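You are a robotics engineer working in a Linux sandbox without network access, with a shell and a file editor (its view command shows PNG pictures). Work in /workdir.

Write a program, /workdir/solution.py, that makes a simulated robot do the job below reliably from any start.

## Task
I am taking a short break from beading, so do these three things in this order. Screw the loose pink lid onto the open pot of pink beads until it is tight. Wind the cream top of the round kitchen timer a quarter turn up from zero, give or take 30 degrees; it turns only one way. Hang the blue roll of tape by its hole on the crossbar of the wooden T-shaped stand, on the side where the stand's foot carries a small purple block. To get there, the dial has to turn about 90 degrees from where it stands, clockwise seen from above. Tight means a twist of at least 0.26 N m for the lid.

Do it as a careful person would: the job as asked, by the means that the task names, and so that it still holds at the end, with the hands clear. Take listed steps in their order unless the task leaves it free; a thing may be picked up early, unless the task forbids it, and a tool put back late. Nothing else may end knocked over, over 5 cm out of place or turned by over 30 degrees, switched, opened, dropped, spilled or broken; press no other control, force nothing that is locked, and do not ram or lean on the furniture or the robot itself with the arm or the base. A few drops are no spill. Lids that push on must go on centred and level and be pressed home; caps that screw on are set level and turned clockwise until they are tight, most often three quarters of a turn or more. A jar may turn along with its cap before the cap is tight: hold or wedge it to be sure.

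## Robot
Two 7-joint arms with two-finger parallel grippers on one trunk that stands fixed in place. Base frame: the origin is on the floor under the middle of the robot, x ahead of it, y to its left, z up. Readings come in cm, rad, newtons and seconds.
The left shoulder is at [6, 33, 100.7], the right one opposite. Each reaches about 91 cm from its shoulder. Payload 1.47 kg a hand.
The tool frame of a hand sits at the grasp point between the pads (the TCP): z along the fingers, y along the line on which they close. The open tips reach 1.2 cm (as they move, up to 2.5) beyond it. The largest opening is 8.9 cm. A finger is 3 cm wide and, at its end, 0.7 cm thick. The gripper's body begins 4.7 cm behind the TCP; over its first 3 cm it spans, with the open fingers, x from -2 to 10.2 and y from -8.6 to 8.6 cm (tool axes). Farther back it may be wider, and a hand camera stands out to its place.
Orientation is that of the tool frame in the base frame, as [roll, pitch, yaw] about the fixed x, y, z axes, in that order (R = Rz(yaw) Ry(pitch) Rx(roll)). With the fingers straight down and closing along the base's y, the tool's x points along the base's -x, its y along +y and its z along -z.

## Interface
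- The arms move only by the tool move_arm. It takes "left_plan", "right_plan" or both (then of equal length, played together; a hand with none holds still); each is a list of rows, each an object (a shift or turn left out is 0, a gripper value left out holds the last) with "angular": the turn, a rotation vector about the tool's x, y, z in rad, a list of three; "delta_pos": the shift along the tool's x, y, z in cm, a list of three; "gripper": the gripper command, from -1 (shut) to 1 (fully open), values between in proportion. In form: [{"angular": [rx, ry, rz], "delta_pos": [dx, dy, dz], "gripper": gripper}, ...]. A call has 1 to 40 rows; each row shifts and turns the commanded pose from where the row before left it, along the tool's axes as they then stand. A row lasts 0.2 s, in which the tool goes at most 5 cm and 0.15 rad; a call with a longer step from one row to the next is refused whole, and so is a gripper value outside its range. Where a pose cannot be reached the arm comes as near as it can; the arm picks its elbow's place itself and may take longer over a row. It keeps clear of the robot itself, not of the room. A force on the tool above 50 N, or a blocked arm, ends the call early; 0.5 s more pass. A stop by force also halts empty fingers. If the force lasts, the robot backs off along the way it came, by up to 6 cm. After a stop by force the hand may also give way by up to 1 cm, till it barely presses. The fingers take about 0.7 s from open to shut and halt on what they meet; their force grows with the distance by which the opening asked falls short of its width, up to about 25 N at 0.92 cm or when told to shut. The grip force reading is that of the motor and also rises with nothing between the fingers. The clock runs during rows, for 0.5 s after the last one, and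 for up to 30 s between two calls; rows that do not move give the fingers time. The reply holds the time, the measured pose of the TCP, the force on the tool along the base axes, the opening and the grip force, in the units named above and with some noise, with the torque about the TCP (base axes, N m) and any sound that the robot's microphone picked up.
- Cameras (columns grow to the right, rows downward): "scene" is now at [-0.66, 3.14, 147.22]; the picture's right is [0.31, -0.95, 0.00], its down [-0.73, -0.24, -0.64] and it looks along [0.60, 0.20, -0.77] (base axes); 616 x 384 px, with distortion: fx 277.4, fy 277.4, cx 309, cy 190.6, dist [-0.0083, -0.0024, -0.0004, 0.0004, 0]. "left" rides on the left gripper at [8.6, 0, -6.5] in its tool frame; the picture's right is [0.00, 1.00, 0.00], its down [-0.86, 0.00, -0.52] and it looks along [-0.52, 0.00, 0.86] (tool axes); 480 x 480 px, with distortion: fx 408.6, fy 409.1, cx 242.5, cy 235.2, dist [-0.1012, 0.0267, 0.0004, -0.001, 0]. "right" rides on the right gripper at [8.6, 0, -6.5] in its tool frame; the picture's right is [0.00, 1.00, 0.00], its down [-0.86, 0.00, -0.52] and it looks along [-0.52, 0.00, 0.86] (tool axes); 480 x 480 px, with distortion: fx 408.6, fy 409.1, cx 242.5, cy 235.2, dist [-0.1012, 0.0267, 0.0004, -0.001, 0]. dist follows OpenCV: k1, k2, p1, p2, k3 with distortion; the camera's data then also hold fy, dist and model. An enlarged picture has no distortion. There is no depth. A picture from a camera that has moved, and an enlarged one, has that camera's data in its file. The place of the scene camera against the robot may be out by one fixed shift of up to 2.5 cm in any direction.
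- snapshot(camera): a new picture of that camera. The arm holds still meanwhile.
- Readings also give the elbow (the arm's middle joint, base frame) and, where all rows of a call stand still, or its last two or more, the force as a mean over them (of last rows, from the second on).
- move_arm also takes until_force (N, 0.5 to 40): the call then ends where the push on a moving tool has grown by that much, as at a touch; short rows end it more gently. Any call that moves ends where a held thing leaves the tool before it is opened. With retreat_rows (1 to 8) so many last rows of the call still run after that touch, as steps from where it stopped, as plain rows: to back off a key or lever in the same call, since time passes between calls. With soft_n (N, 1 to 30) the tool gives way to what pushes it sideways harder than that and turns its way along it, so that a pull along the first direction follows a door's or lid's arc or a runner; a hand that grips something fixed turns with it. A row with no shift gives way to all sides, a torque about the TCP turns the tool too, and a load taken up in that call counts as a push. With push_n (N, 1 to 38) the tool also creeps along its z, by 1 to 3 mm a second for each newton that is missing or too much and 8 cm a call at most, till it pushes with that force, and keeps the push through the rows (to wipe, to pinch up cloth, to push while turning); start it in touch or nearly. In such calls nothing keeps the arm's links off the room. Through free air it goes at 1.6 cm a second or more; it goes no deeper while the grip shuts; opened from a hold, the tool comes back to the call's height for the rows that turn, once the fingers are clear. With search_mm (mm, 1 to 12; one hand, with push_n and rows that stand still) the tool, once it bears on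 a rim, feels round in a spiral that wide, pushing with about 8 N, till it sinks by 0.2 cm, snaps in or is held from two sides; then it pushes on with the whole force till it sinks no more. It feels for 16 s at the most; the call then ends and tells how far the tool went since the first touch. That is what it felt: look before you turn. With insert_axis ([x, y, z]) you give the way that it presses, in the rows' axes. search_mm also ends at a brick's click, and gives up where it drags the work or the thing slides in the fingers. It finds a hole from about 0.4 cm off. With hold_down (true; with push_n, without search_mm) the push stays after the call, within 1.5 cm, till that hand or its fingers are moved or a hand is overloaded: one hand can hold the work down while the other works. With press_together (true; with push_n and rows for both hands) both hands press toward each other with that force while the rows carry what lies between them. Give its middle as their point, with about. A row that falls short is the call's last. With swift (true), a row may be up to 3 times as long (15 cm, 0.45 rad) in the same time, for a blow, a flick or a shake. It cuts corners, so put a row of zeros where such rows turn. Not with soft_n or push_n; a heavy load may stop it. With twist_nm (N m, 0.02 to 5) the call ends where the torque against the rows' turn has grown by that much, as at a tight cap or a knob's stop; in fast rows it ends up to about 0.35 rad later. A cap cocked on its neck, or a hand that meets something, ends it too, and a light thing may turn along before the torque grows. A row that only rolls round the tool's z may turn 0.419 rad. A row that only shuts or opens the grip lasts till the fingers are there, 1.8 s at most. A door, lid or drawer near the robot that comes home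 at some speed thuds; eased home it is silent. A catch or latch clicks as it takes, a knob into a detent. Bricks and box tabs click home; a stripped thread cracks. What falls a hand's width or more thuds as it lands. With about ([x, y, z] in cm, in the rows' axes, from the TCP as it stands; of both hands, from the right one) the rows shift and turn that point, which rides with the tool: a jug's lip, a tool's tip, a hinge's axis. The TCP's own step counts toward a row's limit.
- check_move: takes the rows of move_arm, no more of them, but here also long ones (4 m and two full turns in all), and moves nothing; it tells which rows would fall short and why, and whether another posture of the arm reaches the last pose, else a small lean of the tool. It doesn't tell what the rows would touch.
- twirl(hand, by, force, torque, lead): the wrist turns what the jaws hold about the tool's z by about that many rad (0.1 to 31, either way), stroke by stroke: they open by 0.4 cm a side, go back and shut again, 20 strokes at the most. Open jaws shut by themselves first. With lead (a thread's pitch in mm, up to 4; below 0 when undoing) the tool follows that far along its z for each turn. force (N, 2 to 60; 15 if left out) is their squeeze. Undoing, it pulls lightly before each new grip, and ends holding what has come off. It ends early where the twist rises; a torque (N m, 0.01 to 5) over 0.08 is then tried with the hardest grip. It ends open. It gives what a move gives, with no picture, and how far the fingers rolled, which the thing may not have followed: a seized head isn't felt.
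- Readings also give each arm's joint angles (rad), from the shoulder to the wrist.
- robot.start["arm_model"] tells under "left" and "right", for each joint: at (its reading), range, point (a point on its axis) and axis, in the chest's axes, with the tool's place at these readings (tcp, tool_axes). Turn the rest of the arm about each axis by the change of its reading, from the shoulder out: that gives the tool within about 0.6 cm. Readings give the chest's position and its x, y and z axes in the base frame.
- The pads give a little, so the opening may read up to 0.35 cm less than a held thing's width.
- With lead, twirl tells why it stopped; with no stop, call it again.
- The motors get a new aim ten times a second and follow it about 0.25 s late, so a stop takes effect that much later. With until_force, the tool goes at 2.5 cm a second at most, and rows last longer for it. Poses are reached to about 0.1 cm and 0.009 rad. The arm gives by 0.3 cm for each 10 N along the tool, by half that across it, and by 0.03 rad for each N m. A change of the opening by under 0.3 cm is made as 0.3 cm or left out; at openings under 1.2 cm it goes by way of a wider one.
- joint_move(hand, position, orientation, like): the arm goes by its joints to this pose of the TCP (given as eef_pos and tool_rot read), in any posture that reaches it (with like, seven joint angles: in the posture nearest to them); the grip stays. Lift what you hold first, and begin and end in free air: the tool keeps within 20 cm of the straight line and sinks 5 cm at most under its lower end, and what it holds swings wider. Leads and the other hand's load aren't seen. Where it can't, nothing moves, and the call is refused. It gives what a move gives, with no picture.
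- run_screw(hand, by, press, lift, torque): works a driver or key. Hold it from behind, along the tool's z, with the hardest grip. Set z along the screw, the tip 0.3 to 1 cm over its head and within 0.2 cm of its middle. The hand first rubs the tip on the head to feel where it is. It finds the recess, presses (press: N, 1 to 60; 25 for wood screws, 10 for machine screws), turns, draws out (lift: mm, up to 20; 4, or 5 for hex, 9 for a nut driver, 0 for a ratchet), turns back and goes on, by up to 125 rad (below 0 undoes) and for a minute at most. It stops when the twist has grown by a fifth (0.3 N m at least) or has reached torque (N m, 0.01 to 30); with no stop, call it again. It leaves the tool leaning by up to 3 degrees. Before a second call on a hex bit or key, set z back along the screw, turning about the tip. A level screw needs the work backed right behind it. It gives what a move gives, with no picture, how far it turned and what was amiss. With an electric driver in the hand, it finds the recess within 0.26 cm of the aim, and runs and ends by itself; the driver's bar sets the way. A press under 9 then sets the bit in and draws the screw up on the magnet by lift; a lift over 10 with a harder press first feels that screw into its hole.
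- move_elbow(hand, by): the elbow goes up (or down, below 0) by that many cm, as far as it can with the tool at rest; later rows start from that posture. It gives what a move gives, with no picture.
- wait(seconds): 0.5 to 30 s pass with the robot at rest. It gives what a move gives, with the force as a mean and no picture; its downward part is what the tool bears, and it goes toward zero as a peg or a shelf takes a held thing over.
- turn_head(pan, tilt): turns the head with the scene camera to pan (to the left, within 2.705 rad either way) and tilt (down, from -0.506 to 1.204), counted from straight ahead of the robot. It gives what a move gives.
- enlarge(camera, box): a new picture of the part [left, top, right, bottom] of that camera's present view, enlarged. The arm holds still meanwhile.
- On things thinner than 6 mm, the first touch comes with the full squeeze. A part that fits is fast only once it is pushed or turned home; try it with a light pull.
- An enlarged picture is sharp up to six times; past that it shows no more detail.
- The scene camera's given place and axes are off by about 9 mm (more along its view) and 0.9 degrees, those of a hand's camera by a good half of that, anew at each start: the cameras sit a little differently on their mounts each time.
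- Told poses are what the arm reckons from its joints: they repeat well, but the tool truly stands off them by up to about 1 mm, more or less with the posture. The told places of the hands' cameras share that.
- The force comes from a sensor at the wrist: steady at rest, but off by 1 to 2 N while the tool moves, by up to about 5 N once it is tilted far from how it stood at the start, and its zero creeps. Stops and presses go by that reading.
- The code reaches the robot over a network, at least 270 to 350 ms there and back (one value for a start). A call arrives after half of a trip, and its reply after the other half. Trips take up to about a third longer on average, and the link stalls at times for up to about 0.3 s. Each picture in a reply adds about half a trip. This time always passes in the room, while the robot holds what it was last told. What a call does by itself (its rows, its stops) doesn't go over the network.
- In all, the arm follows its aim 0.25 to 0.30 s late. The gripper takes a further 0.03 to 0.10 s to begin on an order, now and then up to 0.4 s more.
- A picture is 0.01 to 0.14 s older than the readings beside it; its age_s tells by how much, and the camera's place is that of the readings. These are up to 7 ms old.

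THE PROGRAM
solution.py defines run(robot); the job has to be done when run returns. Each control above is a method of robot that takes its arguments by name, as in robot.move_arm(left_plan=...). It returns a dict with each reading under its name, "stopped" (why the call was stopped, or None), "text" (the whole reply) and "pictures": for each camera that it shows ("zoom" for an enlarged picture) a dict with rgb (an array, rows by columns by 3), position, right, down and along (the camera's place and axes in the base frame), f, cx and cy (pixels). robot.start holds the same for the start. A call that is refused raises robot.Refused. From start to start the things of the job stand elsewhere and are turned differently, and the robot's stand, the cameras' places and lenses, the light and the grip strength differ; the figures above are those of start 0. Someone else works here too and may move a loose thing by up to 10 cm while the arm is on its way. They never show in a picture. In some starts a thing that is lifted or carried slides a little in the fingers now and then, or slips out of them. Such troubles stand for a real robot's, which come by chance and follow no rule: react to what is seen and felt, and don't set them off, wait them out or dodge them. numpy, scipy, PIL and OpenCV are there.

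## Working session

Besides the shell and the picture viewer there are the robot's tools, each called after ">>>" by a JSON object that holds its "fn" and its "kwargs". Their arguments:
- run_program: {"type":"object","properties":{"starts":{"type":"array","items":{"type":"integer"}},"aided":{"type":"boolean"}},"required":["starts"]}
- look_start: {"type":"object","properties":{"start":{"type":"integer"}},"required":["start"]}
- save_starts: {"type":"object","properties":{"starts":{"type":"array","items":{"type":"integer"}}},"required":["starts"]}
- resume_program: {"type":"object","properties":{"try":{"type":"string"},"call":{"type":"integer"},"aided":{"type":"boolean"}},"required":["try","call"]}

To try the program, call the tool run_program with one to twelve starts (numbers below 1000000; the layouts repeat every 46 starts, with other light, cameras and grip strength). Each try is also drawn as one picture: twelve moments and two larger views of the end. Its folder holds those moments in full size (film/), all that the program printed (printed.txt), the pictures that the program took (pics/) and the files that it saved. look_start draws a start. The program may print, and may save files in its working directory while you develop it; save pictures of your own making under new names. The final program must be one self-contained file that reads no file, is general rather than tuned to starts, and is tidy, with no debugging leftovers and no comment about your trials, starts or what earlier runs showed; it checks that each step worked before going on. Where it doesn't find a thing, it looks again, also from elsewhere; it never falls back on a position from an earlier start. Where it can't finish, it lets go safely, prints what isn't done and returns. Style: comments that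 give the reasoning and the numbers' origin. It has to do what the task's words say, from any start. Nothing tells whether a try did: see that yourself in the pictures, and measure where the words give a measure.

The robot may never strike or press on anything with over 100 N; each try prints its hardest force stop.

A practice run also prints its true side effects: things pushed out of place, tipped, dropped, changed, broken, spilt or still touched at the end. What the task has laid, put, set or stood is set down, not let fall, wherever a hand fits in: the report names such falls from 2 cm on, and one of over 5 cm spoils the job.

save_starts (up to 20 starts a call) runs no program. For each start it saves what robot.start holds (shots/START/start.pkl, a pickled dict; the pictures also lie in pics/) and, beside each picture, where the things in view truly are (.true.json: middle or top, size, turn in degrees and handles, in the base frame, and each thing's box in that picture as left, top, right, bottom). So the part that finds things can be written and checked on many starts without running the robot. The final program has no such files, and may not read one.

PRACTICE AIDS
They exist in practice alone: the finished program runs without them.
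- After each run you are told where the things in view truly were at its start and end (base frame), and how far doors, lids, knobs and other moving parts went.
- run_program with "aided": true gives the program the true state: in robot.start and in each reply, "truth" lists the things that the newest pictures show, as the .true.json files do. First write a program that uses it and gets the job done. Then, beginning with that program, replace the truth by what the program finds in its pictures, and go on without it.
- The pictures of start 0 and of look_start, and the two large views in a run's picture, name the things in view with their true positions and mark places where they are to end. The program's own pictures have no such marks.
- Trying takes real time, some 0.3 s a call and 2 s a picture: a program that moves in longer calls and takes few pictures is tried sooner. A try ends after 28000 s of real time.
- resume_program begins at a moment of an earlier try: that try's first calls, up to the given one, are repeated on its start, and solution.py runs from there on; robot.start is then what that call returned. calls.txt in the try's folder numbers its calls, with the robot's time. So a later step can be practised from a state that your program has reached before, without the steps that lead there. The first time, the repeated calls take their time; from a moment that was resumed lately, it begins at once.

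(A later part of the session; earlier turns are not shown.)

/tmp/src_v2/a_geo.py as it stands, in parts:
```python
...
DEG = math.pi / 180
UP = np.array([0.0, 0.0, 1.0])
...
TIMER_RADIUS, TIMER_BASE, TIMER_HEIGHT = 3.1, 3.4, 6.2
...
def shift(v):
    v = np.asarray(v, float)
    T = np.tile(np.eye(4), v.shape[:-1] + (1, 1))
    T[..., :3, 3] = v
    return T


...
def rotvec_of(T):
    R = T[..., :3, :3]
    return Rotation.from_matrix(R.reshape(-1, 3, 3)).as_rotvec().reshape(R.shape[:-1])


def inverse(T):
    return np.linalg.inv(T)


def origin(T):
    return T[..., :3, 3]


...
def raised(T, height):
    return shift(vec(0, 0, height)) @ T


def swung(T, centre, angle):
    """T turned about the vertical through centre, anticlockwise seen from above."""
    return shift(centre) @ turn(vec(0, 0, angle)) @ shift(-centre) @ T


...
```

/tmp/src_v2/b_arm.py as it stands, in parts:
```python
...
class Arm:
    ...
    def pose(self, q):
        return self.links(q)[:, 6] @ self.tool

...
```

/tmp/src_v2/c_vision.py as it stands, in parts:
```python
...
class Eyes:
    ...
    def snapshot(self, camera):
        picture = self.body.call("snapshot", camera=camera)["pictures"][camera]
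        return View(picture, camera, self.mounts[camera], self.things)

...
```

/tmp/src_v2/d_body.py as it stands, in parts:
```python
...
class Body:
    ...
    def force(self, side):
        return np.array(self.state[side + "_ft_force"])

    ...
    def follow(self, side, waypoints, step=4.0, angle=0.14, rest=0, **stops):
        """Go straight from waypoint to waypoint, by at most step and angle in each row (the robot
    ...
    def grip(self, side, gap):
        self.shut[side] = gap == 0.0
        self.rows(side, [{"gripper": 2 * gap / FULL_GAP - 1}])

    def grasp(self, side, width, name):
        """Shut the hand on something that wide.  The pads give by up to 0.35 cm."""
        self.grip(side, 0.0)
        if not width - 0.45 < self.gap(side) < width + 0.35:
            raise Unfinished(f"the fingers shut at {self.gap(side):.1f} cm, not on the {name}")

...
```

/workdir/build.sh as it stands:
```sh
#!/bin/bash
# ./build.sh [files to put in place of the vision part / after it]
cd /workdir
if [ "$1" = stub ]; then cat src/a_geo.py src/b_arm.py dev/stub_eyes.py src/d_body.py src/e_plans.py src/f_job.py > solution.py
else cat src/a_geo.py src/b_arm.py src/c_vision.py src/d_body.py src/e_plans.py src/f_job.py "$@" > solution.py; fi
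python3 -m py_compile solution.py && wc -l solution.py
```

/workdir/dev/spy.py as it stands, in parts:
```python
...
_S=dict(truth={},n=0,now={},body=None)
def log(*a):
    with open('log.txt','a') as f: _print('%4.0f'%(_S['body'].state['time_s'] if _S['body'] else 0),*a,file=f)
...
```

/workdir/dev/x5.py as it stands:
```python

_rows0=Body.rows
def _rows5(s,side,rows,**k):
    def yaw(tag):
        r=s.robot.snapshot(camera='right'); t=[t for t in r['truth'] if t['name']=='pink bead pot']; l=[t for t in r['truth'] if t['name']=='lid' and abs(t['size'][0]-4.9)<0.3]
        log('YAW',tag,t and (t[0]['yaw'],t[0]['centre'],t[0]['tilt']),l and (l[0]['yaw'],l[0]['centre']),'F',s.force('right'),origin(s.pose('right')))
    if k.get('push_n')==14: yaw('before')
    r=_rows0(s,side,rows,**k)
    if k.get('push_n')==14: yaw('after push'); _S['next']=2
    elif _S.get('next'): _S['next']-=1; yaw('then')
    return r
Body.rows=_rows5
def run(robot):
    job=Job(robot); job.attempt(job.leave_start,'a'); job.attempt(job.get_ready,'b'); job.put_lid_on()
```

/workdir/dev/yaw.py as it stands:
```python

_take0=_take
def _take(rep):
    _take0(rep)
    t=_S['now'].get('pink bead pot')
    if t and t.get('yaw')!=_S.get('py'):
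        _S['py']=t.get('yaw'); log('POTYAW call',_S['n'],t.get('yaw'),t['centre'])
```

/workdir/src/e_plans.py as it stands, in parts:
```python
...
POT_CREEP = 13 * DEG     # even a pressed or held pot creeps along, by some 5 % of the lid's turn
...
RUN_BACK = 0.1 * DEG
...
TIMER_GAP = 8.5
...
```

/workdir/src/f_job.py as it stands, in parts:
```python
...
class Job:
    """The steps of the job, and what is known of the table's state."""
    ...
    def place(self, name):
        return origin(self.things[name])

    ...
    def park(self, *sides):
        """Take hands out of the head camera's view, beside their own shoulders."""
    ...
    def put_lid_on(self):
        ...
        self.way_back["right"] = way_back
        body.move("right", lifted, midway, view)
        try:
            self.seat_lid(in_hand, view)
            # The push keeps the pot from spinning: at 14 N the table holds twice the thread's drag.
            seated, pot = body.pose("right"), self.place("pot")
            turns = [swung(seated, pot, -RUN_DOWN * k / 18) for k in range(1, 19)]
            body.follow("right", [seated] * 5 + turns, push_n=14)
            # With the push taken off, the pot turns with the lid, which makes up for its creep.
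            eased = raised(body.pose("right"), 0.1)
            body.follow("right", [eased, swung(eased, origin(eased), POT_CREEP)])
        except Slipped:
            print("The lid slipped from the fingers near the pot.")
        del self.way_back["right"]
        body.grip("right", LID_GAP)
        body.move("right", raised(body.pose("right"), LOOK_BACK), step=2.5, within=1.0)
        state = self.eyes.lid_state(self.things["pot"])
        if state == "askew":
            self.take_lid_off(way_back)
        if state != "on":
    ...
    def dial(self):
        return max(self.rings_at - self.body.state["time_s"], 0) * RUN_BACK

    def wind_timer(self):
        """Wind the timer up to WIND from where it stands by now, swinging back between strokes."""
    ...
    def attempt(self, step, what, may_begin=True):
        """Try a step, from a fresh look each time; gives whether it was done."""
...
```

>>> {"fn": "run_program", "kwargs": {"starts": [400,403,406,411], "aided": true}}

```text
start 400: the program ran to its end; ended at 138 s after 92 calls; force stops 0; side effects: none; picture: runs/050_start400/film.png
truly, at the start (base frame, cm): pink bead pot middle [72.5, -7.3, 78.0], turned -70.0 degrees; dial middle [56.1, -7.6, 79.8], turned to 0.0 degrees (shut 0.0, open 355.0); masking tape middle [55.8, 27.4, 76.2], turned 88.0 degrees; stand's bar top [77.2, 18.8, 92.8], turned 97.0 degrees; kitchen timer middle [56.1, -7.6, 76.7], turned -13.0 degrees; bracelet stand middle [77.8, 13.9, 85.1], turned 97.0 degrees; loom base middle [75.8, 16.5, 76.8], turned 97.0 degrees
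truly, at the end (base frame, cm): pink bead pot middle [67.9, -8.6, 78.0], turned -75.0 degrees; dial middle [56.1, -7.6, 79.8], turned to 0.0 degrees (shut 0.0, open 355.0); masking tape middle [55.8, 27.4, 76.2], turned 88.0 degrees; stand's bar top [77.2, 18.8, 92.8], turned 97.0 degrees; lid middle [67.9, -8.6, 80.9], turned 139.0 degrees; kitchen timer middle [56.1, -7.6, 76.7], turned -13.0 degrees; loom hook middle [83.8, -4.2, 75.3], turned 48.0 degrees; bracelet stand middle [77.8, 13.9, 85.1], turned 97.0 degrees; loom base middle [75.8, 16.5, 76.8], turned 97.0 degrees; unfinished fishtail bracelet middle [93.4, -2.1, 75.4]; tool drawer middle [64.2, -28.0, 65.1], slid to 0.0 (shut 0.0, open 28.0); peg loom middle [96.0, 11.7, 76.1], turned 81.0 degrees; sorting bowl middle [80.0, -45.0, 76.9], turned -90.0 degrees; blue and white loom bracelet middle [104.4, 4.8, 75.7]; pastel loom bracelet middle [106.0, 0.0, 76.0]; band box middle [101.2, -29.5, 76.6], turned -90.0 degrees
truly, parts that move: dial turns from 0 (shut) to 355 (open) degrees: 0 at the start, 0 to 0 on the way, 0 at the end; tool drawer slides from 0 (shut) to 280 (open) mm: 0 at the start, 0 to 0 on the way, 0 at the end; band drawer slides from 0 (shut) to 280 (open) mm: 0 at the start, 0 to 0 on the way, 0 at the end

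start 403: the program ran to its end; ended at 120 s after 84 calls; force stops 0; side effects: none; picture: runs/050_start403/film.png
truly, at the start (base frame, cm): pink bead pot middle [55.9, -14.4, 78.0], turned -44.0 degrees; dial middle [67.3, -27.7, 79.8], turned to 0.0 degrees (shut 0.0, open 355.0); masking tape middle [56.4, 30.7, 76.2], turned -20.0 degrees; stand's bar top [61.9, -0.3, 92.8], turned -89.0 degrees; bracelet stand middle [61.8, 4.7, 85.1], turned -89.0 degrees; loom base middle [63.5, 1.9, 76.8], turned -89.0 degrees; lid middle [58.0, -25.0, 75.6], turned -90.0 degrees; kitchen timer middle [67.3, -27.7, 76.7], turned 54.0 degrees
truly, at the end (base frame, cm): pink bead pot middle [56.0, -14.6, 78.0], turned -55.0 degrees; dial middle [67.3, -27.7, 79.8], turned to 0.0 degrees (shut 0.0, open 355.0); masking tape middle [56.4, 30.7, 76.2], turned -20.0 degrees; stand's bar top [61.9, -0.3, 92.8], turned -89.0 degrees; lid middle [56.0, -14.6, 80.9], turned -173.0 degrees; kitchen timer middle [67.3, -27.7, 76.7], turned 54.0 degrees; bracelet stand middle [61.8, 4.7, 85.1], turned -89.0 degrees; loom base middle [63.5, 1.9, 76.8], turned -89.0 degrees; loose blue loom band middle [74.4, -17.2, 75.1]; loose blue loom band middle [76.5, -15.0, 75.1]; loose blue loom band middle [76.8, -16.9, 75.2]; loose blue loom band middle [78.1, -17.9, 75.1]; tool drawer middle [64.2, -23.0, 65.1], slid to 0.0 (shut 0.0, open 28.0); loose pink loom band middle [83.1, -14.7, 75.1]; loose pink loom band middle [84.7, -13.7, 75.2]; loose pink loom band middle [85.7, -12.7, 75.1]
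truly, parts that move: dial turns from 0 (shut) to 355 (open) degrees: 0 at the start, 0 to 0 on the way, 0 at the end; tool drawer slides from 0 (shut) to 280 (open) mm: 0 at the start, 0 to 0 on the way, 0 at the end; band drawer slides from 0 (shut) to 280 (open) mm: 0 at the start, 0 to 0 on the way, 0 at the end

start 406: the program ran to its end; ended at 128 s after 84 calls; force stops 0; side effects: none; picture: runs/050_start406/film.png
truly, at the start (base frame, cm): pink bead pot middle [76.7, -34.0, 78.0], turned 71.0 degrees; dial middle [60.2, -21.2, 79.8], turned to 0.0 degrees (shut 0.0, open 355.0); masking tape middle [59.8, 25.5, 76.2], turned -16.0 degrees; stand's bar top [69.0, -1.0, 92.8], turned 62.0 degrees; bracelet stand middle [66.6, -5.4, 85.1], turned 62.0 degrees; loom base middle [66.5, -2.1, 76.8], turned 62.0 degrees; kitchen timer middle [60.2, -21.2, 76.7], turned -3.0 degrees
truly, at the end (base frame, cm): pink bead pot middle [77.3, -34.1, 78.0], turned 60.0 degrees; dial middle [60.2, -21.2, 79.8], turned to 0.0 degrees (shut 0.0, open 355.0); masking tape middle [59.8, 25.5, 76.2], turned -16.0 degrees; stand's bar top [69.0, -1.0, 92.8], turned 62.0 degrees; lid middle [77.3, -34.1, 80.9], turned 143.0 degrees; loose blue loom band middle [79.9, -26.0, 75.1]; loose blue loom band middle [81.7, -26.1, 75.1]; sorting bowl middle [85.0, -45.0, 76.9], turned -90.0 degrees; loose blue loom band middle [82.5, -23.8, 75.1]; loose blue loom band middle [79.4, -22.2, 75.1]; loose blue loom band middle [83.1, -22.9, 75.1]; loose blue loom band middle [81.8, -21.9, 75.2]; snapped band middle [90.2, -29.8, 75.1]; loose blue loom band middle [81.5, -20.0, 75.1]; loose pink loom band middle [87.9, -22.9, 75.1]; loose pink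 loom band middle [89.0, -23.0, 75.2]
truly, parts that move: dial turns from 0 (shut) to 355 (open) degrees: 0 at the start, 0 to 0 on the way, 0 at the end; tool drawer slides from 0 (shut) to 280 (open) mm: 0 at the start, 0 to 0 on the way, 0 at the end; band drawer slides from 0 (shut) to 280 (open) mm: 0 at the start, 0 to 0 on the way, 0 at the end; band box lid turns from 0 (shut) to 115 (open) degrees: 115 at the start, 115 to 115 on the way, 115 at the end

start 411: the program ran to its end; ended at 121 s after 83 calls; force stops 0; side effects: none; picture: runs/050_start411/film.png
truly, at the start (base frame, cm): pink bead pot middle [62.1, -18.0, 78.0], turned 138.0 degrees; dial middle [73.4, -32.9, 79.8], turned to 0.0 degrees (shut 0.0, open 355.0); masking tape middle [55.0, 20.9, 76.2], turned 176.0 degrees; stand's bar top [55.4, 1.7, 92.8], turned -157.0 degrees; bracelet stand middle [60.0, 3.6, 85.1], turned -157.0 degrees; lid middle [53.0, -30.0, 75.6], turned -90.0 degrees; loom base middle [58.0, 1.0, 76.8], turned -157.0 degrees
truly, at the end (base frame, cm): pink bead pot middle [62.7, -17.6, 78.0], turned 127.0 degrees; dial middle [73.4, -32.9, 79.8], turned to 0.0 degrees (shut 0.0, open 355.0); masking tape middle [55.0, 20.9, 76.2], turned 176.0 degrees; stand's bar top [55.4, 1.7, 92.8], turned -157.0 degrees; lid middle [62.7, -17.6, 80.9], turned 143.0 degrees; loose blue loom band middle [69.4, -22.2, 75.1]; loose blue loom band middle [71.5, -20.0, 75.1]; loose blue loom band middle [71.8, -21.9, 75.2]; loose blue loom band middle [69.9, -26.0, 75.1]; loose blue loom band middle [73.1, -22.9, 75.1]; loose blue loom band middle [72.5, -23.8, 75.1]; loose blue loom band middle [71.7, -26.1, 75.1]; kitchen timer middle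 [73.4, -32.9, 76.7], turned 60.0 degrees; bracelet stand middle [60.0, 3.6, 85.1], turned -157.0 degrees; loom base middle [58.0, 1.0, 76.8], turned -157.0 degrees; loom hook middle [78.8, -4.2, 75.3], turned 48.0 degrees
truly, parts that move: dial turns from 0 (shut) to 355 (open) degrees: 0 at the start, 0 to 0 on the way, 0 at the end; tool drawer slides from 0 (shut) to 280 (open) mm: 0 at the start, 0 to 0 on the way, 0 at the end; band drawer slides from 0 (shut) to 280 (open) mm: 0 at the start, 0 to 0 on the way, 0 at the end
```

```bash
cd /workdir && ./build.sh >/dev/null; md5sum solution.py; for s in 400 403 406 411; do grep "YAW\|SEARCH" runs/050_start$s/log.txt | cut -c1-200; echo; done
```

```text
fa359e46fd94f95213c83d5937cec2c0  solution.py
  12 POTYAW call 7 -70.0 [72.5, -7.3, 78.0]
  93 POTYAW call 66 -69.0 [67.6, -8.5, 78.0]
 124 YAW before (-69.0, [67.6, -8.4, 78.0], 0) (-94.0, [67.6, -8.4, 81.1]) F [0.2 0.2 0.5] [67.52 -8.47 82.68]
 130 YAW after push (-81.0, [68.1, -8.5, 78.0], 1) (126.0, [68.0, -8.6, 80.9]) F [ 1.   1.5 13.9] [68.02 -8.36 82.51]
 132 YAW then (-75.0, [67.9, -8.6, 78.0], 0) (139.0, [67.9, -8.6, 80.9]) F [-1.1  0.7 13.7] [67.86 -8.44 82.51]
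 134 YAW then (-75.0, [67.9, -8.6, 78.0], 0) (139.0, [67.9, -8.6, 80.9]) F [0.2 0.3 0.3] [67.84 -8.47 82.52]
 137 POTYAW call 87 -75.0 [67.9, -8.6, 78.0]

  13 POTYAW call 7 -44.0 [55.9, -14.4, 78.0]
 106 YAW before (-44.0, [55.9, -14.5, 78.0], 0) (-46.0, [55.9, -14.5, 81.1]) F [0.7 0.2 0.3] [ 55.79 -14.49  82.84]
 112 YAW after push (-63.0, [56.3, -14.7, 78.0], 1) (174.0, [56.2, -14.7, 80.9]) F [ 3.4  0.1 13.6] [ 56.24 -14.66  82.71]
 114 YAW then (-55.0, [56.0, -14.6, 78.0], 0) (-173.0, [56.0, -14.6, 80.9]) F [ 0.6  1.5 12.9] [ 56.03 -14.55  82.67]
 116 YAW then (-55.0, [56.0, -14.6, 78.0], 0) (-173.0, [56.0, -14.6, 80.9]) F [0.1 0.1 0.2] [ 56.02 -14.55  82.68]
 119 POTYAW call 79 -55.0 [56.0, -14.6, 78.0]

  12 POTYAW call 6 71.0 [76.7, -34.0, 78.0]
 113 YAW before (71.0, [76.7, -34.0, 78.0], 0) (-90.0, [76.7, -34.0, 81.1]) F [0.1 0.1 0.2] [ 76.66 -34.14  82.84]
 119 YAW after push (58.0, [77.3, -34.0, 78.0], 0) (131.0, [77.3, -34.1, 80.9]) F [-0.3  1.  12.8] [ 77.27 -34.01  82.68]
 121 YAW then (60.0, [77.3, -34.1, 78.0], 1) (143.0, [77.3, -34.1, 80.9]) F [-0.5  0.9 13.4] [ 77.19 -34.06  82.69]
 123 YAW then (60.0, [77.3, -34.1, 78.0], 0) (143.0, [77.3, -34.1, 80.9]) F [-0.1  0.  -0.3] [ 77.19 -34.06  82.66]
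 127 POTYAW call 79 60.0 [77.3, -34.1, 78.0]

  13 POTYAW call 7 138.0 [62.1, -18.0, 78.0]
 106 YAW before (138.0, [62.1, -18.0, 78.0], 0) (-90.0, [62.1, -18.0, 81.1]) F [0.1 0.7 0.4] [ 62.28 -18.03  82.87]
 112 YAW after push (126.0, [62.7, -17.5, 78.0], 0) (131.0, [62.7, -17.5, 80.9]) F [-1.8  0.4 13.7] [ 62.61 -17.51  82.71]
 114 YAW then (127.0, [62.7, -17.5, 78.0], 0) (143.0, [62.7, -17.5, 80.9]) F [-1.5  0.6 12.3] [ 62.63 -17.56  82.73]
 116 YAW then (127.0, [62.7, -17.6, 78.0], 0) (143.0, [62.7, -17.6, 80.9]) F [-0.3  0.8  0. ] [ 62.62 -17.6   82.72]
 120 POTYAW call 78 127.0 [62.7, -17.6, 78.0]
```

```bash
cd /workdir && python3 - <<'EOF'
def sub(path,a,b):
    t=open(path).read(); assert t.count(a)==1,(path,a,t.count(a)); open(path,'w').write(t.replace(a,b))
sub('src/f_job.py','''            # With the push taken off, the pot turns with the lid, which makes up for its creep.
            eased = raised(body.pose("right"), 0.1)
            body.follow("right", [eased, swung(eased, origin(eased), POT_CREEP)])
''','''            # At 3 N it holds under half of it, so the pot goes with the lid, back by its creep.
            last = body.pose("right")
            body.follow("right", [last] * 5 + [swung(last, origin(last), POT_CREEP)], push_n=3)
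''')
EOF
./build.sh dev/spy.py dev/yaw.py dev/x5.py; grep -n "def steps_needed" -A6 src/*.py
```

```text
2172 solution.py
src/a_geo.py:127:def steps_needed(A, B, step, angle):
src/a_geo.py-128-    far = np.max(length(origin(B) - origin(A))) / step
src/a_geo.py-129-    return max(1, math.ceil(max(far, np.max(length(rotvec_of(inverse(A) @ B))) / angle)))
src/a_geo.py-130-
src/a_geo.py-131-
src/a_geo.py-132-def route_of(*poses):
src/a_geo.py-133-    """Stacks of poses, one for each waypoint, as an array [candidate, waypoint, 4, 4]."""
```

>>> {"fn": "run_program", "kwargs": {"starts": [403,406,411], "aided": true}}

```text
start 403: the program ran to its end; ended at 116 s after 82 calls; force stops 0; side effects: none; picture: runs/051_start403/film.png
truly, at the start (base frame, cm): pink bead pot middle [55.9, -14.4, 78.0], turned -44.0 degrees; dial middle [67.3, -27.7, 79.8], turned to 0.0 degrees (shut 0.0, open 355.0); masking tape middle [56.4, 30.7, 76.2], turned -20.0 degrees; stand's bar top [61.9, -0.3, 92.8], turned -89.0 degrees; bracelet stand middle [61.8, 4.7, 85.1], turned -89.0 degrees; loom base middle [63.5, 1.9, 76.8], turned -89.0 degrees; lid middle [58.0, -25.0, 75.6], turned -90.0 degrees; kitchen timer middle [67.3, -27.7, 76.7], turned 54.0 degrees
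truly, at the end (base frame, cm): pink bead pot middle [56.0, -14.6, 78.0], turned -46.0 degrees; dial middle [67.3, -27.7, 79.8], turned to 0.0 degrees (shut 0.0, open 355.0); masking tape middle [56.4, 30.7, 76.2], turned -20.0 degrees; stand's bar top [61.9, -0.3, 92.8], turned -89.0 degrees; lid middle [56.0, -14.6, 80.9], turned -177.0 degrees; kitchen timer middle [67.3, -27.7, 76.7], turned 54.0 degrees; bracelet stand middle [61.8, 4.7, 85.1], turned -89.0 degrees; loom base middle [63.5, 1.9, 76.8], turned -89.0 degrees; loose blue loom band middle [74.4, -17.2, 75.1]; loose blue loom band middle [76.5, -15.0, 75.1]; loose blue loom band middle [76.8, -16.9, 75.2]; tool drawer middle [64.2, -23.0, 65.1], slid to 0.0 (shut 0.0, open 28.0); loom hook middle [83.8, 0.8, 75.3], turned 48.0 degrees; sorting bowl middle [80.0, -40.0, 76.9], turned -90.0 degrees; unfinished fishtail bracelet middle [93.4, 2.9, 75.4]
truly, parts that move: dial turns from 0 (shut) to 355 (open) degrees: 0 at the start, 0 to 0 on the way, 0 at the end; tool drawer slides from 0 (shut) to 280 (open) mm: 0 at the start, 0 to 0 on the way, 0 at the end; band drawer slides from 0 (shut) to 280 (open) mm: 0 at the start, 0 to 0 on the way, 0 at the end

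start 406: the program ran to its end; ended at 132 s after 87 calls; force stops 0; side effects: none; picture: runs/051_start406/film.png
truly, at the start (base frame, cm): pink bead pot middle [76.7, -34.0, 78.0], turned 71.0 degrees; dial middle [60.2, -21.2, 79.8], turned to 0.0 degrees (shut 0.0, open 355.0); masking tape middle [59.8, 25.5, 76.2], turned -16.0 degrees; stand's bar top [69.0, -1.0, 92.8], turned 62.0 degrees; bracelet stand middle [66.6, -5.4, 85.1], turned 62.0 degrees; loom base middle [66.5, -2.1, 76.8], turned 62.0 degrees; kitchen timer middle [60.2, -21.2, 76.7], turned -3.0 degrees
truly, at the end (base frame, cm): pink bead pot middle [77.0, -34.0, 78.0], turned 71.0 degrees; dial middle [60.2, -21.2, 79.8], turned to 0.0 degrees (shut 0.0, open 355.0); masking tape middle [59.8, 25.5, 76.2], turned -16.0 degrees; stand's bar top [69.0, -1.0, 92.8], turned 62.0 degrees; lid middle [77.0, -34.0, 80.9], turned 142.0 degrees; loose blue loom band middle [79.9, -26.0, 75.1]; loose blue loom band middle [81.7, -26.1, 75.1]; loose blue loom band middle [82.5, -23.8, 75.1]; sorting bowl middle [85.0, -45.0, 76.9], turned -90.0 degrees; loose blue loom band middle [79.4, -22.2, 75.1]; loose blue loom band middle [83.1, -22.9, 75.1]; loose blue loom band middle [81.8, -21.9, 75.2]; snapped band middle [90.2, -29.8, 75.1]; loose blue loom band middle [81.5, -20.0, 75.1]; loose pink loom band middle [87.9, -22.9, 75.1]; loose pink loom band middle [89.0, -23.0, 75.2]
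truly, parts that move: dial turns from 0 (shut) to 355 (open) degrees: 0 at the start, 0 to 0 on the way, 0 at the end; tool drawer slides from 0 (shut) to 280 (open) mm: 0 at the start, 0 to 0 on the way, 0 at the end; band drawer slides from 0 (shut) to 280 (open) mm: 0 at the start, 0 to 0 on the way, 0 at the end; band box lid turns from 0 (shut) to 115 (open) degrees: 115 at the start, 115 to 115 on the way, 115 at the end

start 411: the program ran to its end; ended at 132 s after 84 calls; force stops 0; side effects: none; picture: runs/051_start411/film.png
truly, at the start (base frame, cm): pink bead pot middle [62.1, -18.0, 78.0], turned 138.0 degrees; dial middle [73.4, -32.9, 79.8], turned to 0.0 degrees (shut 0.0, open 355.0); masking tape middle [55.0, 20.9, 76.2], turned 176.0 degrees; stand's bar top [55.4, 1.7, 92.8], turned -157.0 degrees; bracelet stand middle [60.0, 3.6, 85.1], turned -157.0 degrees; lid middle [53.0, -30.0, 75.6], turned -90.0 degrees; loom base middle [58.0, 1.0, 76.8], turned -157.0 degrees
truly, at the end (base frame, cm): pink bead pot middle [62.3, -17.9, 78.0], turned 141.0 degrees; dial middle [73.4, -32.9, 79.8], turned to 0.0 degrees (shut 0.0, open 355.0); masking tape middle [55.0, 20.9, 76.2], turned 176.0 degrees; stand's bar top [55.4, 1.7, 92.8], turned -157.0 degrees; lid middle [62.3, -17.9, 80.9], turned 146.0 degrees; loose blue loom band middle [69.4, -22.2, 75.1]; loose blue loom band middle [71.5, -20.0, 75.1]; loose blue loom band middle [71.8, -21.9, 75.2]; loose blue loom band middle [69.9, -26.0, 75.1]; loose blue loom band middle [72.5, -23.8, 75.1]; loose blue loom band middle [73.1, -22.9, 75.1]; loose blue loom band middle [71.7, -26.1, 75.1]; kitchen timer middle [73.4, -32.9, 76.7], turned 60.0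 degrees; bracelet stand middle [60.0, 3.6, 85.1], turned -157.0 degrees; loom base middle [58.0, 1.0, 76.8], turned -157.0 degrees; loom hook middle [78.8, -4.2, 75.3], turned 48.0 degrees
truly, parts that move: dial turns from 0 (shut) to 355 (open) degrees: 0 at the start, 0 to 0 on the way, 0 at the end; tool drawer slides from 0 (shut) to 280 (open) mm: 0 at the start, 0 to 0 on the way, 0 at the end; band drawer slides from 0 (shut) to 280 (open) mm: 0 at the start, 0 to 0 on the way, 0 at the end
```

```bash
cd /workdir && ./build.sh >/dev/null; md5sum solution.py; for s in 403 406 411; do grep "YAW\|SEARCH" runs/051_start$s/log.txt | cut -c1-200; echo; done
```

```text
522e4aa77b6dbff573dca91707c95657  solution.py
  13 POTYAW call 7 -44.0 [55.9, -14.4, 78.0]
 102 YAW before (-44.0, [55.9, -14.5, 78.0], 0) (-50.0, [55.9, -14.5, 81.1]) F [0.5 0.1 0.5] [ 55.87 -14.48  82.81]
 108 YAW after push (-59.0, [56.4, -14.4, 78.0], 1) (170.0, [56.4, -14.5, 80.9]) F [ 3.   0.6 13. ] [ 56.34 -14.43  82.68]
 110 YAW then (-46.0, [56.0, -14.6, 78.0], 0) (-177.0, [56.0, -14.6, 80.9]) F [ 0.5 -0.1  3.2] [ 55.95 -14.62  82.65]
 112 YAW then (-46.0, [56.0, -14.6, 78.0], 0) (-177.0, [56.0, -14.6, 80.9]) F [0.5 0.2 0.1] [ 55.86 -14.63  82.45]
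 114 POTYAW call 77 -46.0 [56.0, -14.6, 78.0]

  12 POTYAW call 6 71.0 [76.7, -34.0, 78.0]
 118 YAW before (71.0, [76.6, -34.0, 78.0], 1) (-90.0, [76.7, -34.0, 81.1]) F [ 0.  -0.2  0.4] [ 76.66 -34.09  82.76]
 124 YAW after push (58.0, [77.2, -34.1, 78.0], 1) (130.0, [77.2, -34.1, 80.9]) F [ 0.6  0.4 12.7] [ 77.15 -34.12  82.6 ]
 127 YAW then (71.0, [77.0, -34.1, 78.0], 1) (142.0, [77.0, -34.1, 80.9]) F [-0.8  0.2  3.8] [ 76.93 -34.11  82.62]
 128 YAW then (71.0, [77.0, -34.0, 78.0], 0) (142.0, [77.0, -34.0, 80.9]) F [ 0.  -0.1  0. ] [ 76.96 -34.14  82.31]

  13 POTYAW call 7 138.0 [62.1, -18.0, 78.0]
 117 SEARCH stopped in row 2 (right hand): it sank and bears again, or is held from two sides; the commanded pose is now the measured one
 117 YAW before (139.0, [61.9, -18.1, 78.0], 0) (-87.0, [61.9, -18.1, 81.1]) F [0.2 0.6 1.1] [ 61.96 -18.06  82.52]
 124 YAW after push (128.0, [62.6, -17.7, 78.0], 0) (133.0, [62.6, -17.7, 80.9]) F [-1.3 -0.4 12.5] [ 62.65 -17.75  82.34]
 126 YAW then (141.0, [62.4, -17.9, 78.0], 0) (146.0, [62.4, -17.9, 80.9]) F [-1.1 -0.8  4.7] [ 62.44 -17.86  82.38]
 129 YAW then (141.0, [62.3, -17.9, 78.0], 0) (146.0, [62.3, -17.9, 80.9]) F [ 0.1  0.1 -0.3] [ 62.45 -17.85  82.38]
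 131 POTYAW call 79 141.0 [62.3, -17.9, 78.0]
```

```bash
cd /workdir && python3 - <<'EOF'
def sub(path,a,b):
    t=open(path).read(); assert t.count(a)==1,(path,a,t.count(a)); open(path,'w').write(t.replace(a,b))
sub('src/f_job.py','''            # At 3 N it holds under half of it, so the pot goes with the lid, back by its creep.
''','''            # At 3 N the pot goes with the lid, and so is turned back by as much as it creeps.
''')
EOF
./build.sh && md5sum solution.py && cp solution.py /tmp/solution_v4.py && awk 'length>100' solution.py | wc -l && grep -n "POT_CREEP" -B6 -A3 solution.py | tail -22; python3 -m pyflakes solution.py 2>&1 | head
```

```text
2067 solution.py
dfd1e8d7b84a2eaed770a3b9768dbc44  solution.py
0
--
1132-
1133-
1134-def screwing_route(pot, heading):
1135-    """Over the pot, down on it, round with the lid, a little back, and up again."""
1136-    seat = pot + LID_LOOSE * UP
1137-    turns = [lid_grasp(seat, heading - RUN_DOWN * k / 4) for k in range(5)]
1138:    away = raised(lid_grasp(seat, heading - RUN_DOWN + POT_CREEP), 6.0)
1139-    return route_of(ring_view(turns[0]), raised(turns[0], 2.0), *turns, away)
1140-
1141-
--
1775-            # The push keeps the pot from spinning: at 14 N the table holds twice the thread's drag.
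1776-            seated, pot = body.pose("right"), self.place("pot")
1777-            turns = [swung(seated, pot, -RUN_DOWN * k / 18) for k in range(1, 19)]
1778-            body.follow("right", [seated] * 5 + turns, push_n=14)
1779-            # At 3 N the pot goes with the lid, and so is turned back by as much as it creeps.
1780-            last = body.pose("right")
1781:            body.follow("right", [last] * 5 + [swung(last, origin(last), POT_CREEP)], push_n=3)
1782-        except Slipped:
1783-            print("The lid slipped from the fingers near the pot.")
1784-        del self.way_back["right"]
python3.13: No module named pyflakes
```

>>> {"fn": "run_program", "kwargs": {"starts": [432,438,443,442,448,450,453,456,458,459,419,418]}}

```text
start 432: the program ran to its end; ended at 383 s after 219 calls; force stops 0; side effects: none; picture: runs/052_start432/film.png
truly, at the start (base frame, cm): pink bead pot middle [66.3, -18.2, 78.0], turned 89.0 degrees; dial middle [58.0, -1.8, 79.8], turned to 0.0 degrees (shut 0.0, open 355.0); masking tape middle [66.2, 43.1, 76.2], turned 158.0 degrees; stand's bar top [76.5, 22.2, 92.8], turned 79.0 degrees; kitchen timer middle [58.0, -1.8, 76.7], turned 28.0 degrees; bracelet stand middle [75.6, 17.3, 85.1], turned 79.0 degrees; loom base middle [74.5, 20.4, 76.8], turned 79.0 degrees
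truly, at the end (base frame, cm): pink bead pot middle [66.7, -17.7, 78.0], turned 81.0 degrees; dial middle [57.0, -1.7, 79.8], turned to 76.3 degrees (shut 0.0, open 355.0); masking tape middle [76.6, 22.8, 88.9], turned -175.0 degrees; stand's bar top [76.5, 22.2, 92.8], turned 79.0 degrees
truly, parts that move: dial turns from 0 (shut) to 355 (open) degrees: 0 at the start, 0 to 88.3 on the way, 76.3 at the end; tool drawer slides from 0 (shut) to 280 (open) mm: 0 at the start, 0 to 0 on the way, 0 at the end; kitchen scale tare button slides from 0 (shut) to 2 (open) mm: -0 at the start, -0 to -0 on the way, -0 at the end; band drawer slides from 0 (shut) to 280 (open) mm: 0 at the start, 0 to 0 on the way, 0 at the end; band box lid turns from 0 (shut) to 115 (open) degrees: 115 at the start, 115 to 115 on the way, 115 at the end
The lid is tight: it bore 0.40 N m.
All is done.

start 438: the program ran to its end; ended at 406 s after 246 calls; force stops 0; side effects: none; picture: runs/052_start438/film.png
truly, at the start (base frame, cm): pink bead pot middle [53.4, 2.9, 78.0], turned 132.0 degrees; dial middle [59.4, -15.5, 79.8], turned to 0.0 degrees (shut 0.0, open 355.0); masking tape middle [54.4, 25.4, 76.2], turned 28.0 degrees; stand's bar top [73.2, 7.2, 92.8], turned 7.0 degrees; kitchen timer middle [59.4, -15.5, 76.7], turned -98.0 degrees; lid middle [58.0, -25.0, 75.6], turned -90.0 degrees; bracelet stand middle [68.2, 6.6, 85.1], turned 7.0 degrees; loom base middle [70.8, 8.6, 76.8], turned 7.0 degrees
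truly, at the end (base frame, cm): pink bead pot middle [53.6, 3.0, 78.0], turned 135.0 degrees; dial middle [59.8, -15.6, 79.8], turned to 91.0 degrees (shut 0.0, open 355.0); masking tape middle [73.7, 7.3, 89.1], turned 57.0 degrees; stand's bar top [73.2, 7.2, 92.8], turned 7.0 degrees
truly, parts that move: dial turns from 0 (shut) to 355 (open) degrees: 0 at the start, 0 to 102.1 on the way, 91 at the end; tool drawer slides from 0 (shut) to 280 (open) mm: 0 at the start, 0 to 0 on the way, 0 at the end; band drawer slides from 0 (shut) to 280 (open) mm: 0 at the start, 0 to 0 on the way, 0 at the end
The lid is tight: it bore 0.42 N m.
All is done.

start 443: the program ran to its end; ended at 391 s after 230 calls; force stops 0; side effects: none; picture: runs/052_start443/film.png
truly, at the start (base frame, cm): pink bead pot middle [51.7, -3.4, 78.0], turned 87.0 degrees; dial middle [50.8, 5.1, 79.8], turned to 0.0 degrees (shut 0.0, open 355.0); masking tape middle [55.9, 33.0, 76.2], turned -71.0 degrees; stand's bar top [59.9, 11.5, 92.8], turned -176.0 degrees; lid middle [58.0, -20.0, 75.6], turned -90.0 degrees; kitchen timer middle [50.8, 5.1, 76.7], turned 113.0 degrees; loom base middle [62.2, 10.0, 76.8], turned -176.0 degrees; bracelet stand middle [64.9, 11.9, 85.1], turned -176.0 degrees; loose blue loom band middle [74.4, -12.2, 75.1]; loose blue loom band middle [74.9, -16.0, 75.1]
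truly, at the end (base frame, cm): pink bead pot middle [51.6, -3.9, 78.0], turned 100.0 degrees; dial middle [50.8, 4.9, 79.8], turned to 90.5 degrees (shut 0.0, open 355.0); masking tape middle [59.3, 11.4, 89.0], turned -71.0 degrees; stand's bar top [59.9, 11.5, 92.8], turned -176.0 degrees
truly, parts that move: dial turns from 0 (shut) to 355 (open) degrees: 0 at the start, 0 to 98.3 on the way, 90.5 at the end; tool drawer slides from 0 (shut) to 280 (open) mm: 0 at the start, 0 to 0 on the way, 0 at the end; band drawer slides from 0 (shut) to 280 (open) mm: 0 at the start, 0 to 0 on the way, 0 at the end
The lid is tight: it bore 0.39 N m.
All is done.

start 442: the program ran to its end; ended at 341 s after 207 calls; force stops 0; side effects: none; picture: runs/052_start442/film.png
truly, at the start (base frame, cm): pink bead pot middle [50.6, -33.7, 78.0], turned 58.0 degrees; dial middle [75.9, -28.7, 79.8], turned to 0.0 degrees (shut 0.0, open 355.0); masking tape middle [62.2, 27.2, 76.2], turned -31.0 degrees; stand's bar top [67.7, 3.6, 92.8], turned -100.0 degrees; bracelet stand middle [68.6, 8.5, 85.1], turned -100.0 degrees; lid middle [58.0, -25.0, 75.6], turned -90.0 degrees
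truly, at the end (base frame, cm): pink bead pot middle [51.1, -34.0, 78.0], turned 58.0 degrees; dial middle [75.8, -29.4, 79.8], turned to 94.7 degrees (shut 0.0, open 355.0); masking tape middle [67.5, 3.0, 89.1], turned 127.0 degrees; stand's bar top [67.7, 3.5, 92.8], turned -101.0 degrees
truly, parts that move: dial turns from 0 (shut) to 355 (open) degrees: 0 at the start, 0 to 103.1 on the way, 94.7 at the end; tool drawer slides from 0 (shut) to 280 (open) mm: 0 at the start, 0 to 0 on the way, 0 at the end; band drawer slides from 0 (shut) to 280 (open) mm: 0 at the start, 0 to 0 on the way, 0 at the end; kitchen scale tare button slides from 0 (shut) to 2 (open) mm: -0 at the start, -0 to -0 on the way, -0 at the end; band box lid turns from 0 (shut) to 115 (open) degrees: 115 at the start, 115 to 115 on the way, 115 at the end
The lid is tight: it bore 0.43 N m.
All is done.

start 448: the program ran to its end; ended at 387 s after 240 calls; force stops 0; side effects: none; picture: runs/052_start448/film.png
truly, at the start (base frame, cm): pink bead pot middle [62.7, -3.8, 78.0], turned 150.0 degrees; dial middle [79.0, 15.6, 79.8], turned to 0.0 degrees (shut 0.0, open 355.0); masking tape middle [55.9, 37.0, 76.2], turned 31.0 degrees; stand's bar top [66.6, 13.1, 92.8], turned 7.0 degrees; bracelet stand middle [61.6, 12.5, 85.1], turned 7.0 degrees; loom base middle [64.2, 14.5, 76.8], turned 7.0 degrees; lid middle [58.0, -20.0, 75.6], turned -90.0 degrees
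truly, at the end (base frame, cm): pink bead pot middle [62.9, -4.1, 78.0], turned 152.0 degrees; dial middle [79.2, 15.4, 79.8], turned to 91.1 degrees (shut 0.0, open 355.0); masking tape middle [67.2, 13.3, 89.1], turned 69.0 degrees; stand's bar top [66.6, 13.1, 92.8], turned 7.0 degrees
truly, parts that move: dial turns from 0 (shut) to 355 (open) degrees: 0 at the start, 0 to 97.8 on the way, 91.1 at the end; tool drawer slides from 0 (shut) to 280 (open) mm: 0 at the start, 0 to 0 on the way, 0 at the end; band drawer slides from 0 (shut) to 280 (open) mm: 0 at the start, 0 to 0 on the way, 0 at the end; kitchen scale tare button slides from 0 (shut) to 2 (open) mm: -0 at the start, -0 to -0 on the way, -0 at the end
The lid is tight: it bore 0.40 N m.
All is done.

start 450: the program ran to its end; ended at 462 s after 296 calls; force stops 0; side effects: none; picture: runs/052_start450/film.png
truly, at the start (base frame, cm): pink bead pot middle [54.2, -5.9, 78.0], turned 168.0 degrees; dial middle [87.2, 11.4, 79.8], turned to 0.0 degrees (shut 0.0, open 355.0); masking tape middle [71.5, 31.3, 76.2], turned -40.0 degrees; stand's bar top [71.6, 11.9, 92.8], turned 108.0 degrees
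truly, at the end (base frame, cm): pink bead pot middle [53.7, -5.7, 78.0], turned 175.0 degrees; dial middle [87.4, 11.2, 79.8], turned to 102.1 degrees (shut 0.0, open 355.0); masking tape middle [71.6, 12.0, 89.0], turned 34.0 degrees; stand's bar top [71.6, 11.9, 92.8], turned 108.0 degrees
truly, parts that move: dial turns from 0 (shut) to 355 (open) degrees: 0 at the start, 0 to 110.1 on the way, 102.1 at the end; tool drawer slides from 0 (shut) to 280 (open) mm: 0 at the start, 0 to 0 on the way, 0 at the end; band drawer slides from 0 (shut) to 280 (open) mm: 0 at the start, 0 to 0 on the way, 0 at the end
The lid is tight: it bore 0.45 N m.
All is done.

start 453: the program ran to its end; ended at 427 s after 242 calls; force stops 0; side effects: none; picture: runs/052_start453/film.png
truly, at the start (base frame, cm): pink bead pot middle [65.0, -38.6, 78.0], turned -60.0 degrees; dial middle [81.8, 15.2, 79.8], turned to 0.0 degrees (shut 0.0, open 355.0); masking tape middle [59.6, 36.4, 76.2], turned 118.0 degrees; stand's bar top [65.8, 14.3, 92.8], turned 96.0 degrees; bracelet stand middle [66.3, 9.3, 85.1], turned 96.0 degrees; loom base middle [64.3, 11.9, 76.8], turned 96.0 degrees; lid middle [58.0, -25.0, 75.6], turned -90.0 degrees
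truly, at the end (base frame, cm): pink bead pot middle [64.7, -38.9, 78.0], turned -48.0 degrees; dial middle [82.2, 15.0, 79.8], turned to 92.9 degrees (shut 0.0, open 355.0); masking tape middle [65.7, 14.9, 89.0], turned 53.0 degrees; stand's bar top [65.8, 14.3, 92.8], turned 96.0 degrees
truly, parts that move: dial turns from 0 (shut) to 355 (open) degrees: 0 at the start, 0 to 100.5 on the way, 92.9 at the end; tool drawer slides from 0 (shut) to 280 (open) mm: 0 at the start, 0 to 0 on the way, 0 at the end; kitchen scale tare button slides from 0 (shut) to 2 (open) mm: -0 at the start, -0 to -0 on the way, -0 at the end; band drawer slides from 0 (shut) to 280 (open) mm: 0 at the start, 0 to 0 on the way, 0 at the end
The lid is tight: it bore 0.47 N m.
All is done.

start 456: the program ran to its end; ended at 508 s after 324 calls; force stops 0; side effects: none; picture: runs/052_start456/film.png
truly, at the start (base frame, cm): pink bead pot middle [75.3, -25.8, 78.0], turned 108.0 degrees; dial middle [86.3, 18.8, 79.8], turned to 0.0 degrees (shut 0.0, open 355.0); masking tape middle [59.8, 42.5, 76.2], turned 8.0 degrees; stand's bar top [70.4, 17.8, 92.8], turned 55.0 degrees
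truly, at the end (base frame, cm): pink bead pot middle [75.8, -26.3, 78.0], turned 91.0 degrees; dial middle [86.6, 19.0, 79.8], turned to 95.7 degrees (shut 0.0, open 355.0); masking tape middle [70.7, 18.1, 88.9], turned -21.0 degrees; stand's bar top [70.4, 17.8, 92.8], turned 55.0 degrees
truly, parts that move: dial turns from 0 (shut) to 355 (open) degrees: 0 at the start, 0 to 102.7 on the way, 95.7 at the end; tool drawer slides from 0 (shut) to 280 (open) mm: 0 at the start, 0 to 0 on the way, 0 at the end; band drawer slides from 0 (shut) to 280 (open) mm: 0 at the start, 0 to 0 on the way, 0 at the end; kitchen scale tare button slides from 0 (shut) to 2 (open) mm: -0 at the start, -0 to -0 on the way, -0 at the end
The lid is tight: it bore 0.43 N m.
All is done.

start 458: the program ran to its end; ended at 377 s after 215 calls; force stops 0; side effects: none; picture: runs/052_start458/film.png
truly, at the start (base frame, cm): pink bead pot middle [81.7, -22.0, 78.0], turned 86.0 degrees; dial middle [60.8, -6.8, 79.8], turned to 0.0 degrees (shut 0.0, open 355.0); masking tape middle [69.1, 45.6, 76.2], turned 179.0 degrees; stand's bar top [77.9, 13.6, 92.8], turned -1.0 degrees; bracelet stand middle [72.9, 13.7, 85.1], turned -1.0 degrees; kitchen timer middle [60.8, -6.8, 76.7], turned -127.0 degrees; lid middle [63.0, -20.0, 75.6], turned -90.0 degrees
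truly, at the end (base frame, cm): pink bead pot middle [81.8, -21.9, 78.0], turned 93.0 degrees; dial middle [60.7, -7.3, 79.8], turned to 95.7 degrees (shut 0.0, open 355.0); masking tape middle [78.5, 13.7, 89.1], turned 62.0 degrees; stand's bar top [77.9, 13.7, 92.8], turned 0.0 degrees
truly, parts that move: dial turns from 0 (shut) to 355 (open) degrees: 0 at the start, 0 to 102.3 on the way, 95.7 at the end; tool drawer slides from 0 (shut) to 280 (open) mm: 0 at the start, 0 to 0 on the way, 0 at the end; kitchen scale tare button slides from 0 (shut) to 2 (open) mm: -0 at the start, -0 to -0 on the way, -0 at the end; band drawer slides from 0 (shut) to 280 (open) mm: 0 at the start, 0 to 0 on the way, 0 at the end; band box lid turns from 0 (shut) to 115 (open) degrees: 115 at the start, 115 to 115 on the way, 115 at the end
The lid is tight: it bore 0.44 N m.
All is done.

start 459: the program ran to its end; ended at 336 s after 195 calls; force stops 0; side effects: none; picture: runs/052_start459/film.png
truly, at the start (base frame, cm): pink bead pot middle [55.0, -2.6, 78.0], turned -60.0 degrees; dial middle [66.2, -17.2, 79.8], turned to 0.0 degrees (shut 0.0, open 355.0); masking tape middle [64.7, 26.3, 76.2], turned -76.0 degrees; stand's bar top [69.1, -2.2, 92.8], turned -90.0 degrees; lid middle [58.0, -30.0, 75.6], turned -90.0 degrees; kitchen timer middle [66.2, -17.2, 76.7], turned -129.0 degrees; bracelet stand middle [69.1, 2.8, 85.1], turned -90.0 degrees; loose blue loom band middle [74.4, -22.2, 75.1]; loose blue loom band middle [74.9, -26.0, 75.1]; loom base middle [70.8, 0.0, 76.8], turned -90.0 degrees
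truly, at the end (base frame, cm): pink bead pot middle [55.4, -2.3, 78.0], turned -67.0 degrees; dial middle [66.1, -17.4, 79.8], turned to 101.2 degrees (shut 0.0, open 355.0); masking tape middle [69.1, -2.6, 89.0], turned -13.0 degrees; stand's bar top [69.1, -2.2, 92.8], turned -90.0 degrees
truly, parts that move: dial turns from 0 (shut) to 355 (open) degrees: 0 at the start, 0 to 109.3 on the way, 101.2 at the end; tool drawer slides from 0 (shut) to 280 (open) mm: 0 at the start, 0 to 0 on the way, 0 at the end; band drawer slides from 0 (shut) to 280 (open) mm: 0 at the start, 0 to 0 on the way, 0 at the end
The lid is tight: it bore 0.41 N m.
All is done.

start 419: the program ran to its end; ended at 297 s after 186 calls; force stops 0; side effects: none; picture: runs/052_start419/film.png
truly, at the start (base frame, cm): pink bead pot middle [57.1, -2.0, 78.0], turned 99.0 degrees; dial middle [65.1, -32.4, 79.8], turned to 0.0 degrees (shut 0.0, open 355.0); masking tape middle [61.3, 33.2, 76.2], turned -2.0 degrees; stand's bar top [70.3, 18.5, 92.8], turned 58.0 degrees; lid middle [58.0, -30.0, 75.6], turned -90.0 degrees; bracelet stand middle [67.6, 14.3, 85.1], turned 58.0 degrees; loom base middle [67.7, 17.6, 76.8], turned 58.0 degrees; kitchen timer middle [65.1, -32.4, 76.7], turned 94.0 degrees; loose blue loom band middle [74.4, -22.2, 75.1]
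truly, at the end (base frame, cm): pink bead pot middle [57.0, -1.9, 78.0], turned 107.0 degrees; dial middle [64.8, -32.8, 79.8], turned to 93.0 degrees (shut 0.0, open 355.0); masking tape middle [70.6, 19.1, 89.0], turned -17.0 degrees; stand's bar top [70.3, 18.5, 92.8], turned 58.0 degrees
truly, parts that move: dial turns from 0 (shut) to 355 (open) degrees: 0 at the start, 0 to 100 on the way, 93 at the end; tool drawer slides from 0 (shut) to 280 (open) mm: 0 at the start, 0 to 0 on the way, 0 at the end; kitchen scale tare button slides from 0 (shut) to 2 (open) mm: -0 at the start, -0 to -0 on the way, -0 at the end; band drawer slides from 0 (shut) to 280 (open) mm: 0 at the start, 0 to 0 on the way, 0 at the end
The lid is tight: it bore 0.41 N m.
All is done.

start 418: the program ran to its end; ended at 423 s after 247 calls; force stops 0; side effects: none; picture: runs/052_start418/film.png
truly, at the start (base frame, cm): pink bead pot middle [65.4, -32.9, 78.0], turned 115.0 degrees; dial middle [67.4, -6.2, 79.8], turned to 0.0 degrees (shut 0.0, open 355.0); masking tape middle [60.8, 35.7, 76.2], turned 17.0 degrees; lid middle [58.0, -25.0, 75.6], turned -90.0 degrees; kitchen timer middle [67.4, -6.2, 76.7], turned 43.0 degrees; bracelet stand middle [78.0, 16.6, 85.1], turned -149.0 degrees; loom base middle [76.4, 13.7, 76.8], turned -149.0 degrees
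truly, at the end (base frame, cm): pink bead pot middle [65.8, -32.7, 78.0], turned 120.0 degrees; dial middle [67.4, -6.3, 79.8], turned to 93.9 degrees (shut 0.0, open 355.0); masking tape middle [73.3, 13.7, 89.0], turned -73.0 degrees; stand's bar top [73.7, 14.0, 92.8], turned -149.0 degrees
truly, parts that move: dial turns from 0 (shut) to 355 (open) degrees: 0 at the start, 0 to 108.5 on the way, 93.9 at the end; tool drawer slides from 0 (shut) to 280 (open) mm: 0 at the start, 0 to 0 on the way, 0 at the end; band drawer slides from 0 (shut) to 280 (open) mm: 0 at the start, 0 to 0 on the way, 0 at the end; kitchen scale tare button slides from 0 (shut) to 2 (open) mm: -0 at the start, -0 to -0 on the way, -0 at the end
The lid is tight: it bore 0.47 N m.
While trying to hang up the tape: the fingers shut at 0.0 cm, not on the tape.
All is done.
```

```bash
cd /workdir && cp -r src /tmp/src_v4 && cat > dev/x6.py <<'EOF'

def _tim(s,side,tag):
    r=s.body.robot.snapshot(camera=side); T={t['name']:t for t in r['truth']}; b=T.get('kitchen timer',{}); d=T.get('dial',{})
    log('TIM',tag,'base',b.get('yaw'),b.get('tilt'),'dial',d.get('now'),d.get('centre'),'hand',origin(s.body.pose(side)),'F',s.body.force(side),'M',np.array(s.body.state[side+'_torque']))
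def _turn(self, side, angle):
    body, timer = self.body, self.place("timer"); V=_S['variant']
    unloaded = body.force(side)[2]; _tim(self,side,'open')
    body.grasp(side, 2 * TIMER_RADIUS - 0.1, "timer"); _tim(self,side,'shut')
    in_hand=inverse(body.pose(side))@shift(timer+4.8*UP)
    depth, pieces = 0.0, math.ceil(angle / (26 * DEG))
    for _ in range(pieces):
        while body.force(side)[2] - unloaded < (13.0 if V==2 else 8.0):
            body.follow(side, [raised(body.pose(side), -0.3)], rest=2)
            depth += 0.3; _tim(self,side,' press')
        pressed = body.pose(side)
        centre=timer if V==0 else origin(pressed@in_hand)
        arc = [swung(pressed, centre, -angle / pieces * k / 4) for k in range(1, 5)]
        stopped = body.follow(side, arc, rest=2); _tim(self,side,' turn')
        turned = -rotvec_of(body.pose(side) @ inverse(pressed))[2]
        self.rings_at = body.state["time_s"] + (self.dial() + turned) / RUN_BACK
    body.follow(side, [raised(body.pose(side), depth - 0.1)]); _tim(self,side,'up')
    body.grip(side, TIMER_GAP); _tim(self,side,'done')
Job.turn_dial=_turn
def run(robot):
    job=Job(robot); job.attempt(job.leave_start,'a'); job.attempt(job.get_ready,'b')
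    for v in (0,1,2):
        _S['variant']=v; job.rings_at=0; log('TIM variant',v); job.wind_timer()
    job.park('left','right')
EOF
./build.sh dev/spy.py dev/x6.py
```

```text
2179 solution.py
```

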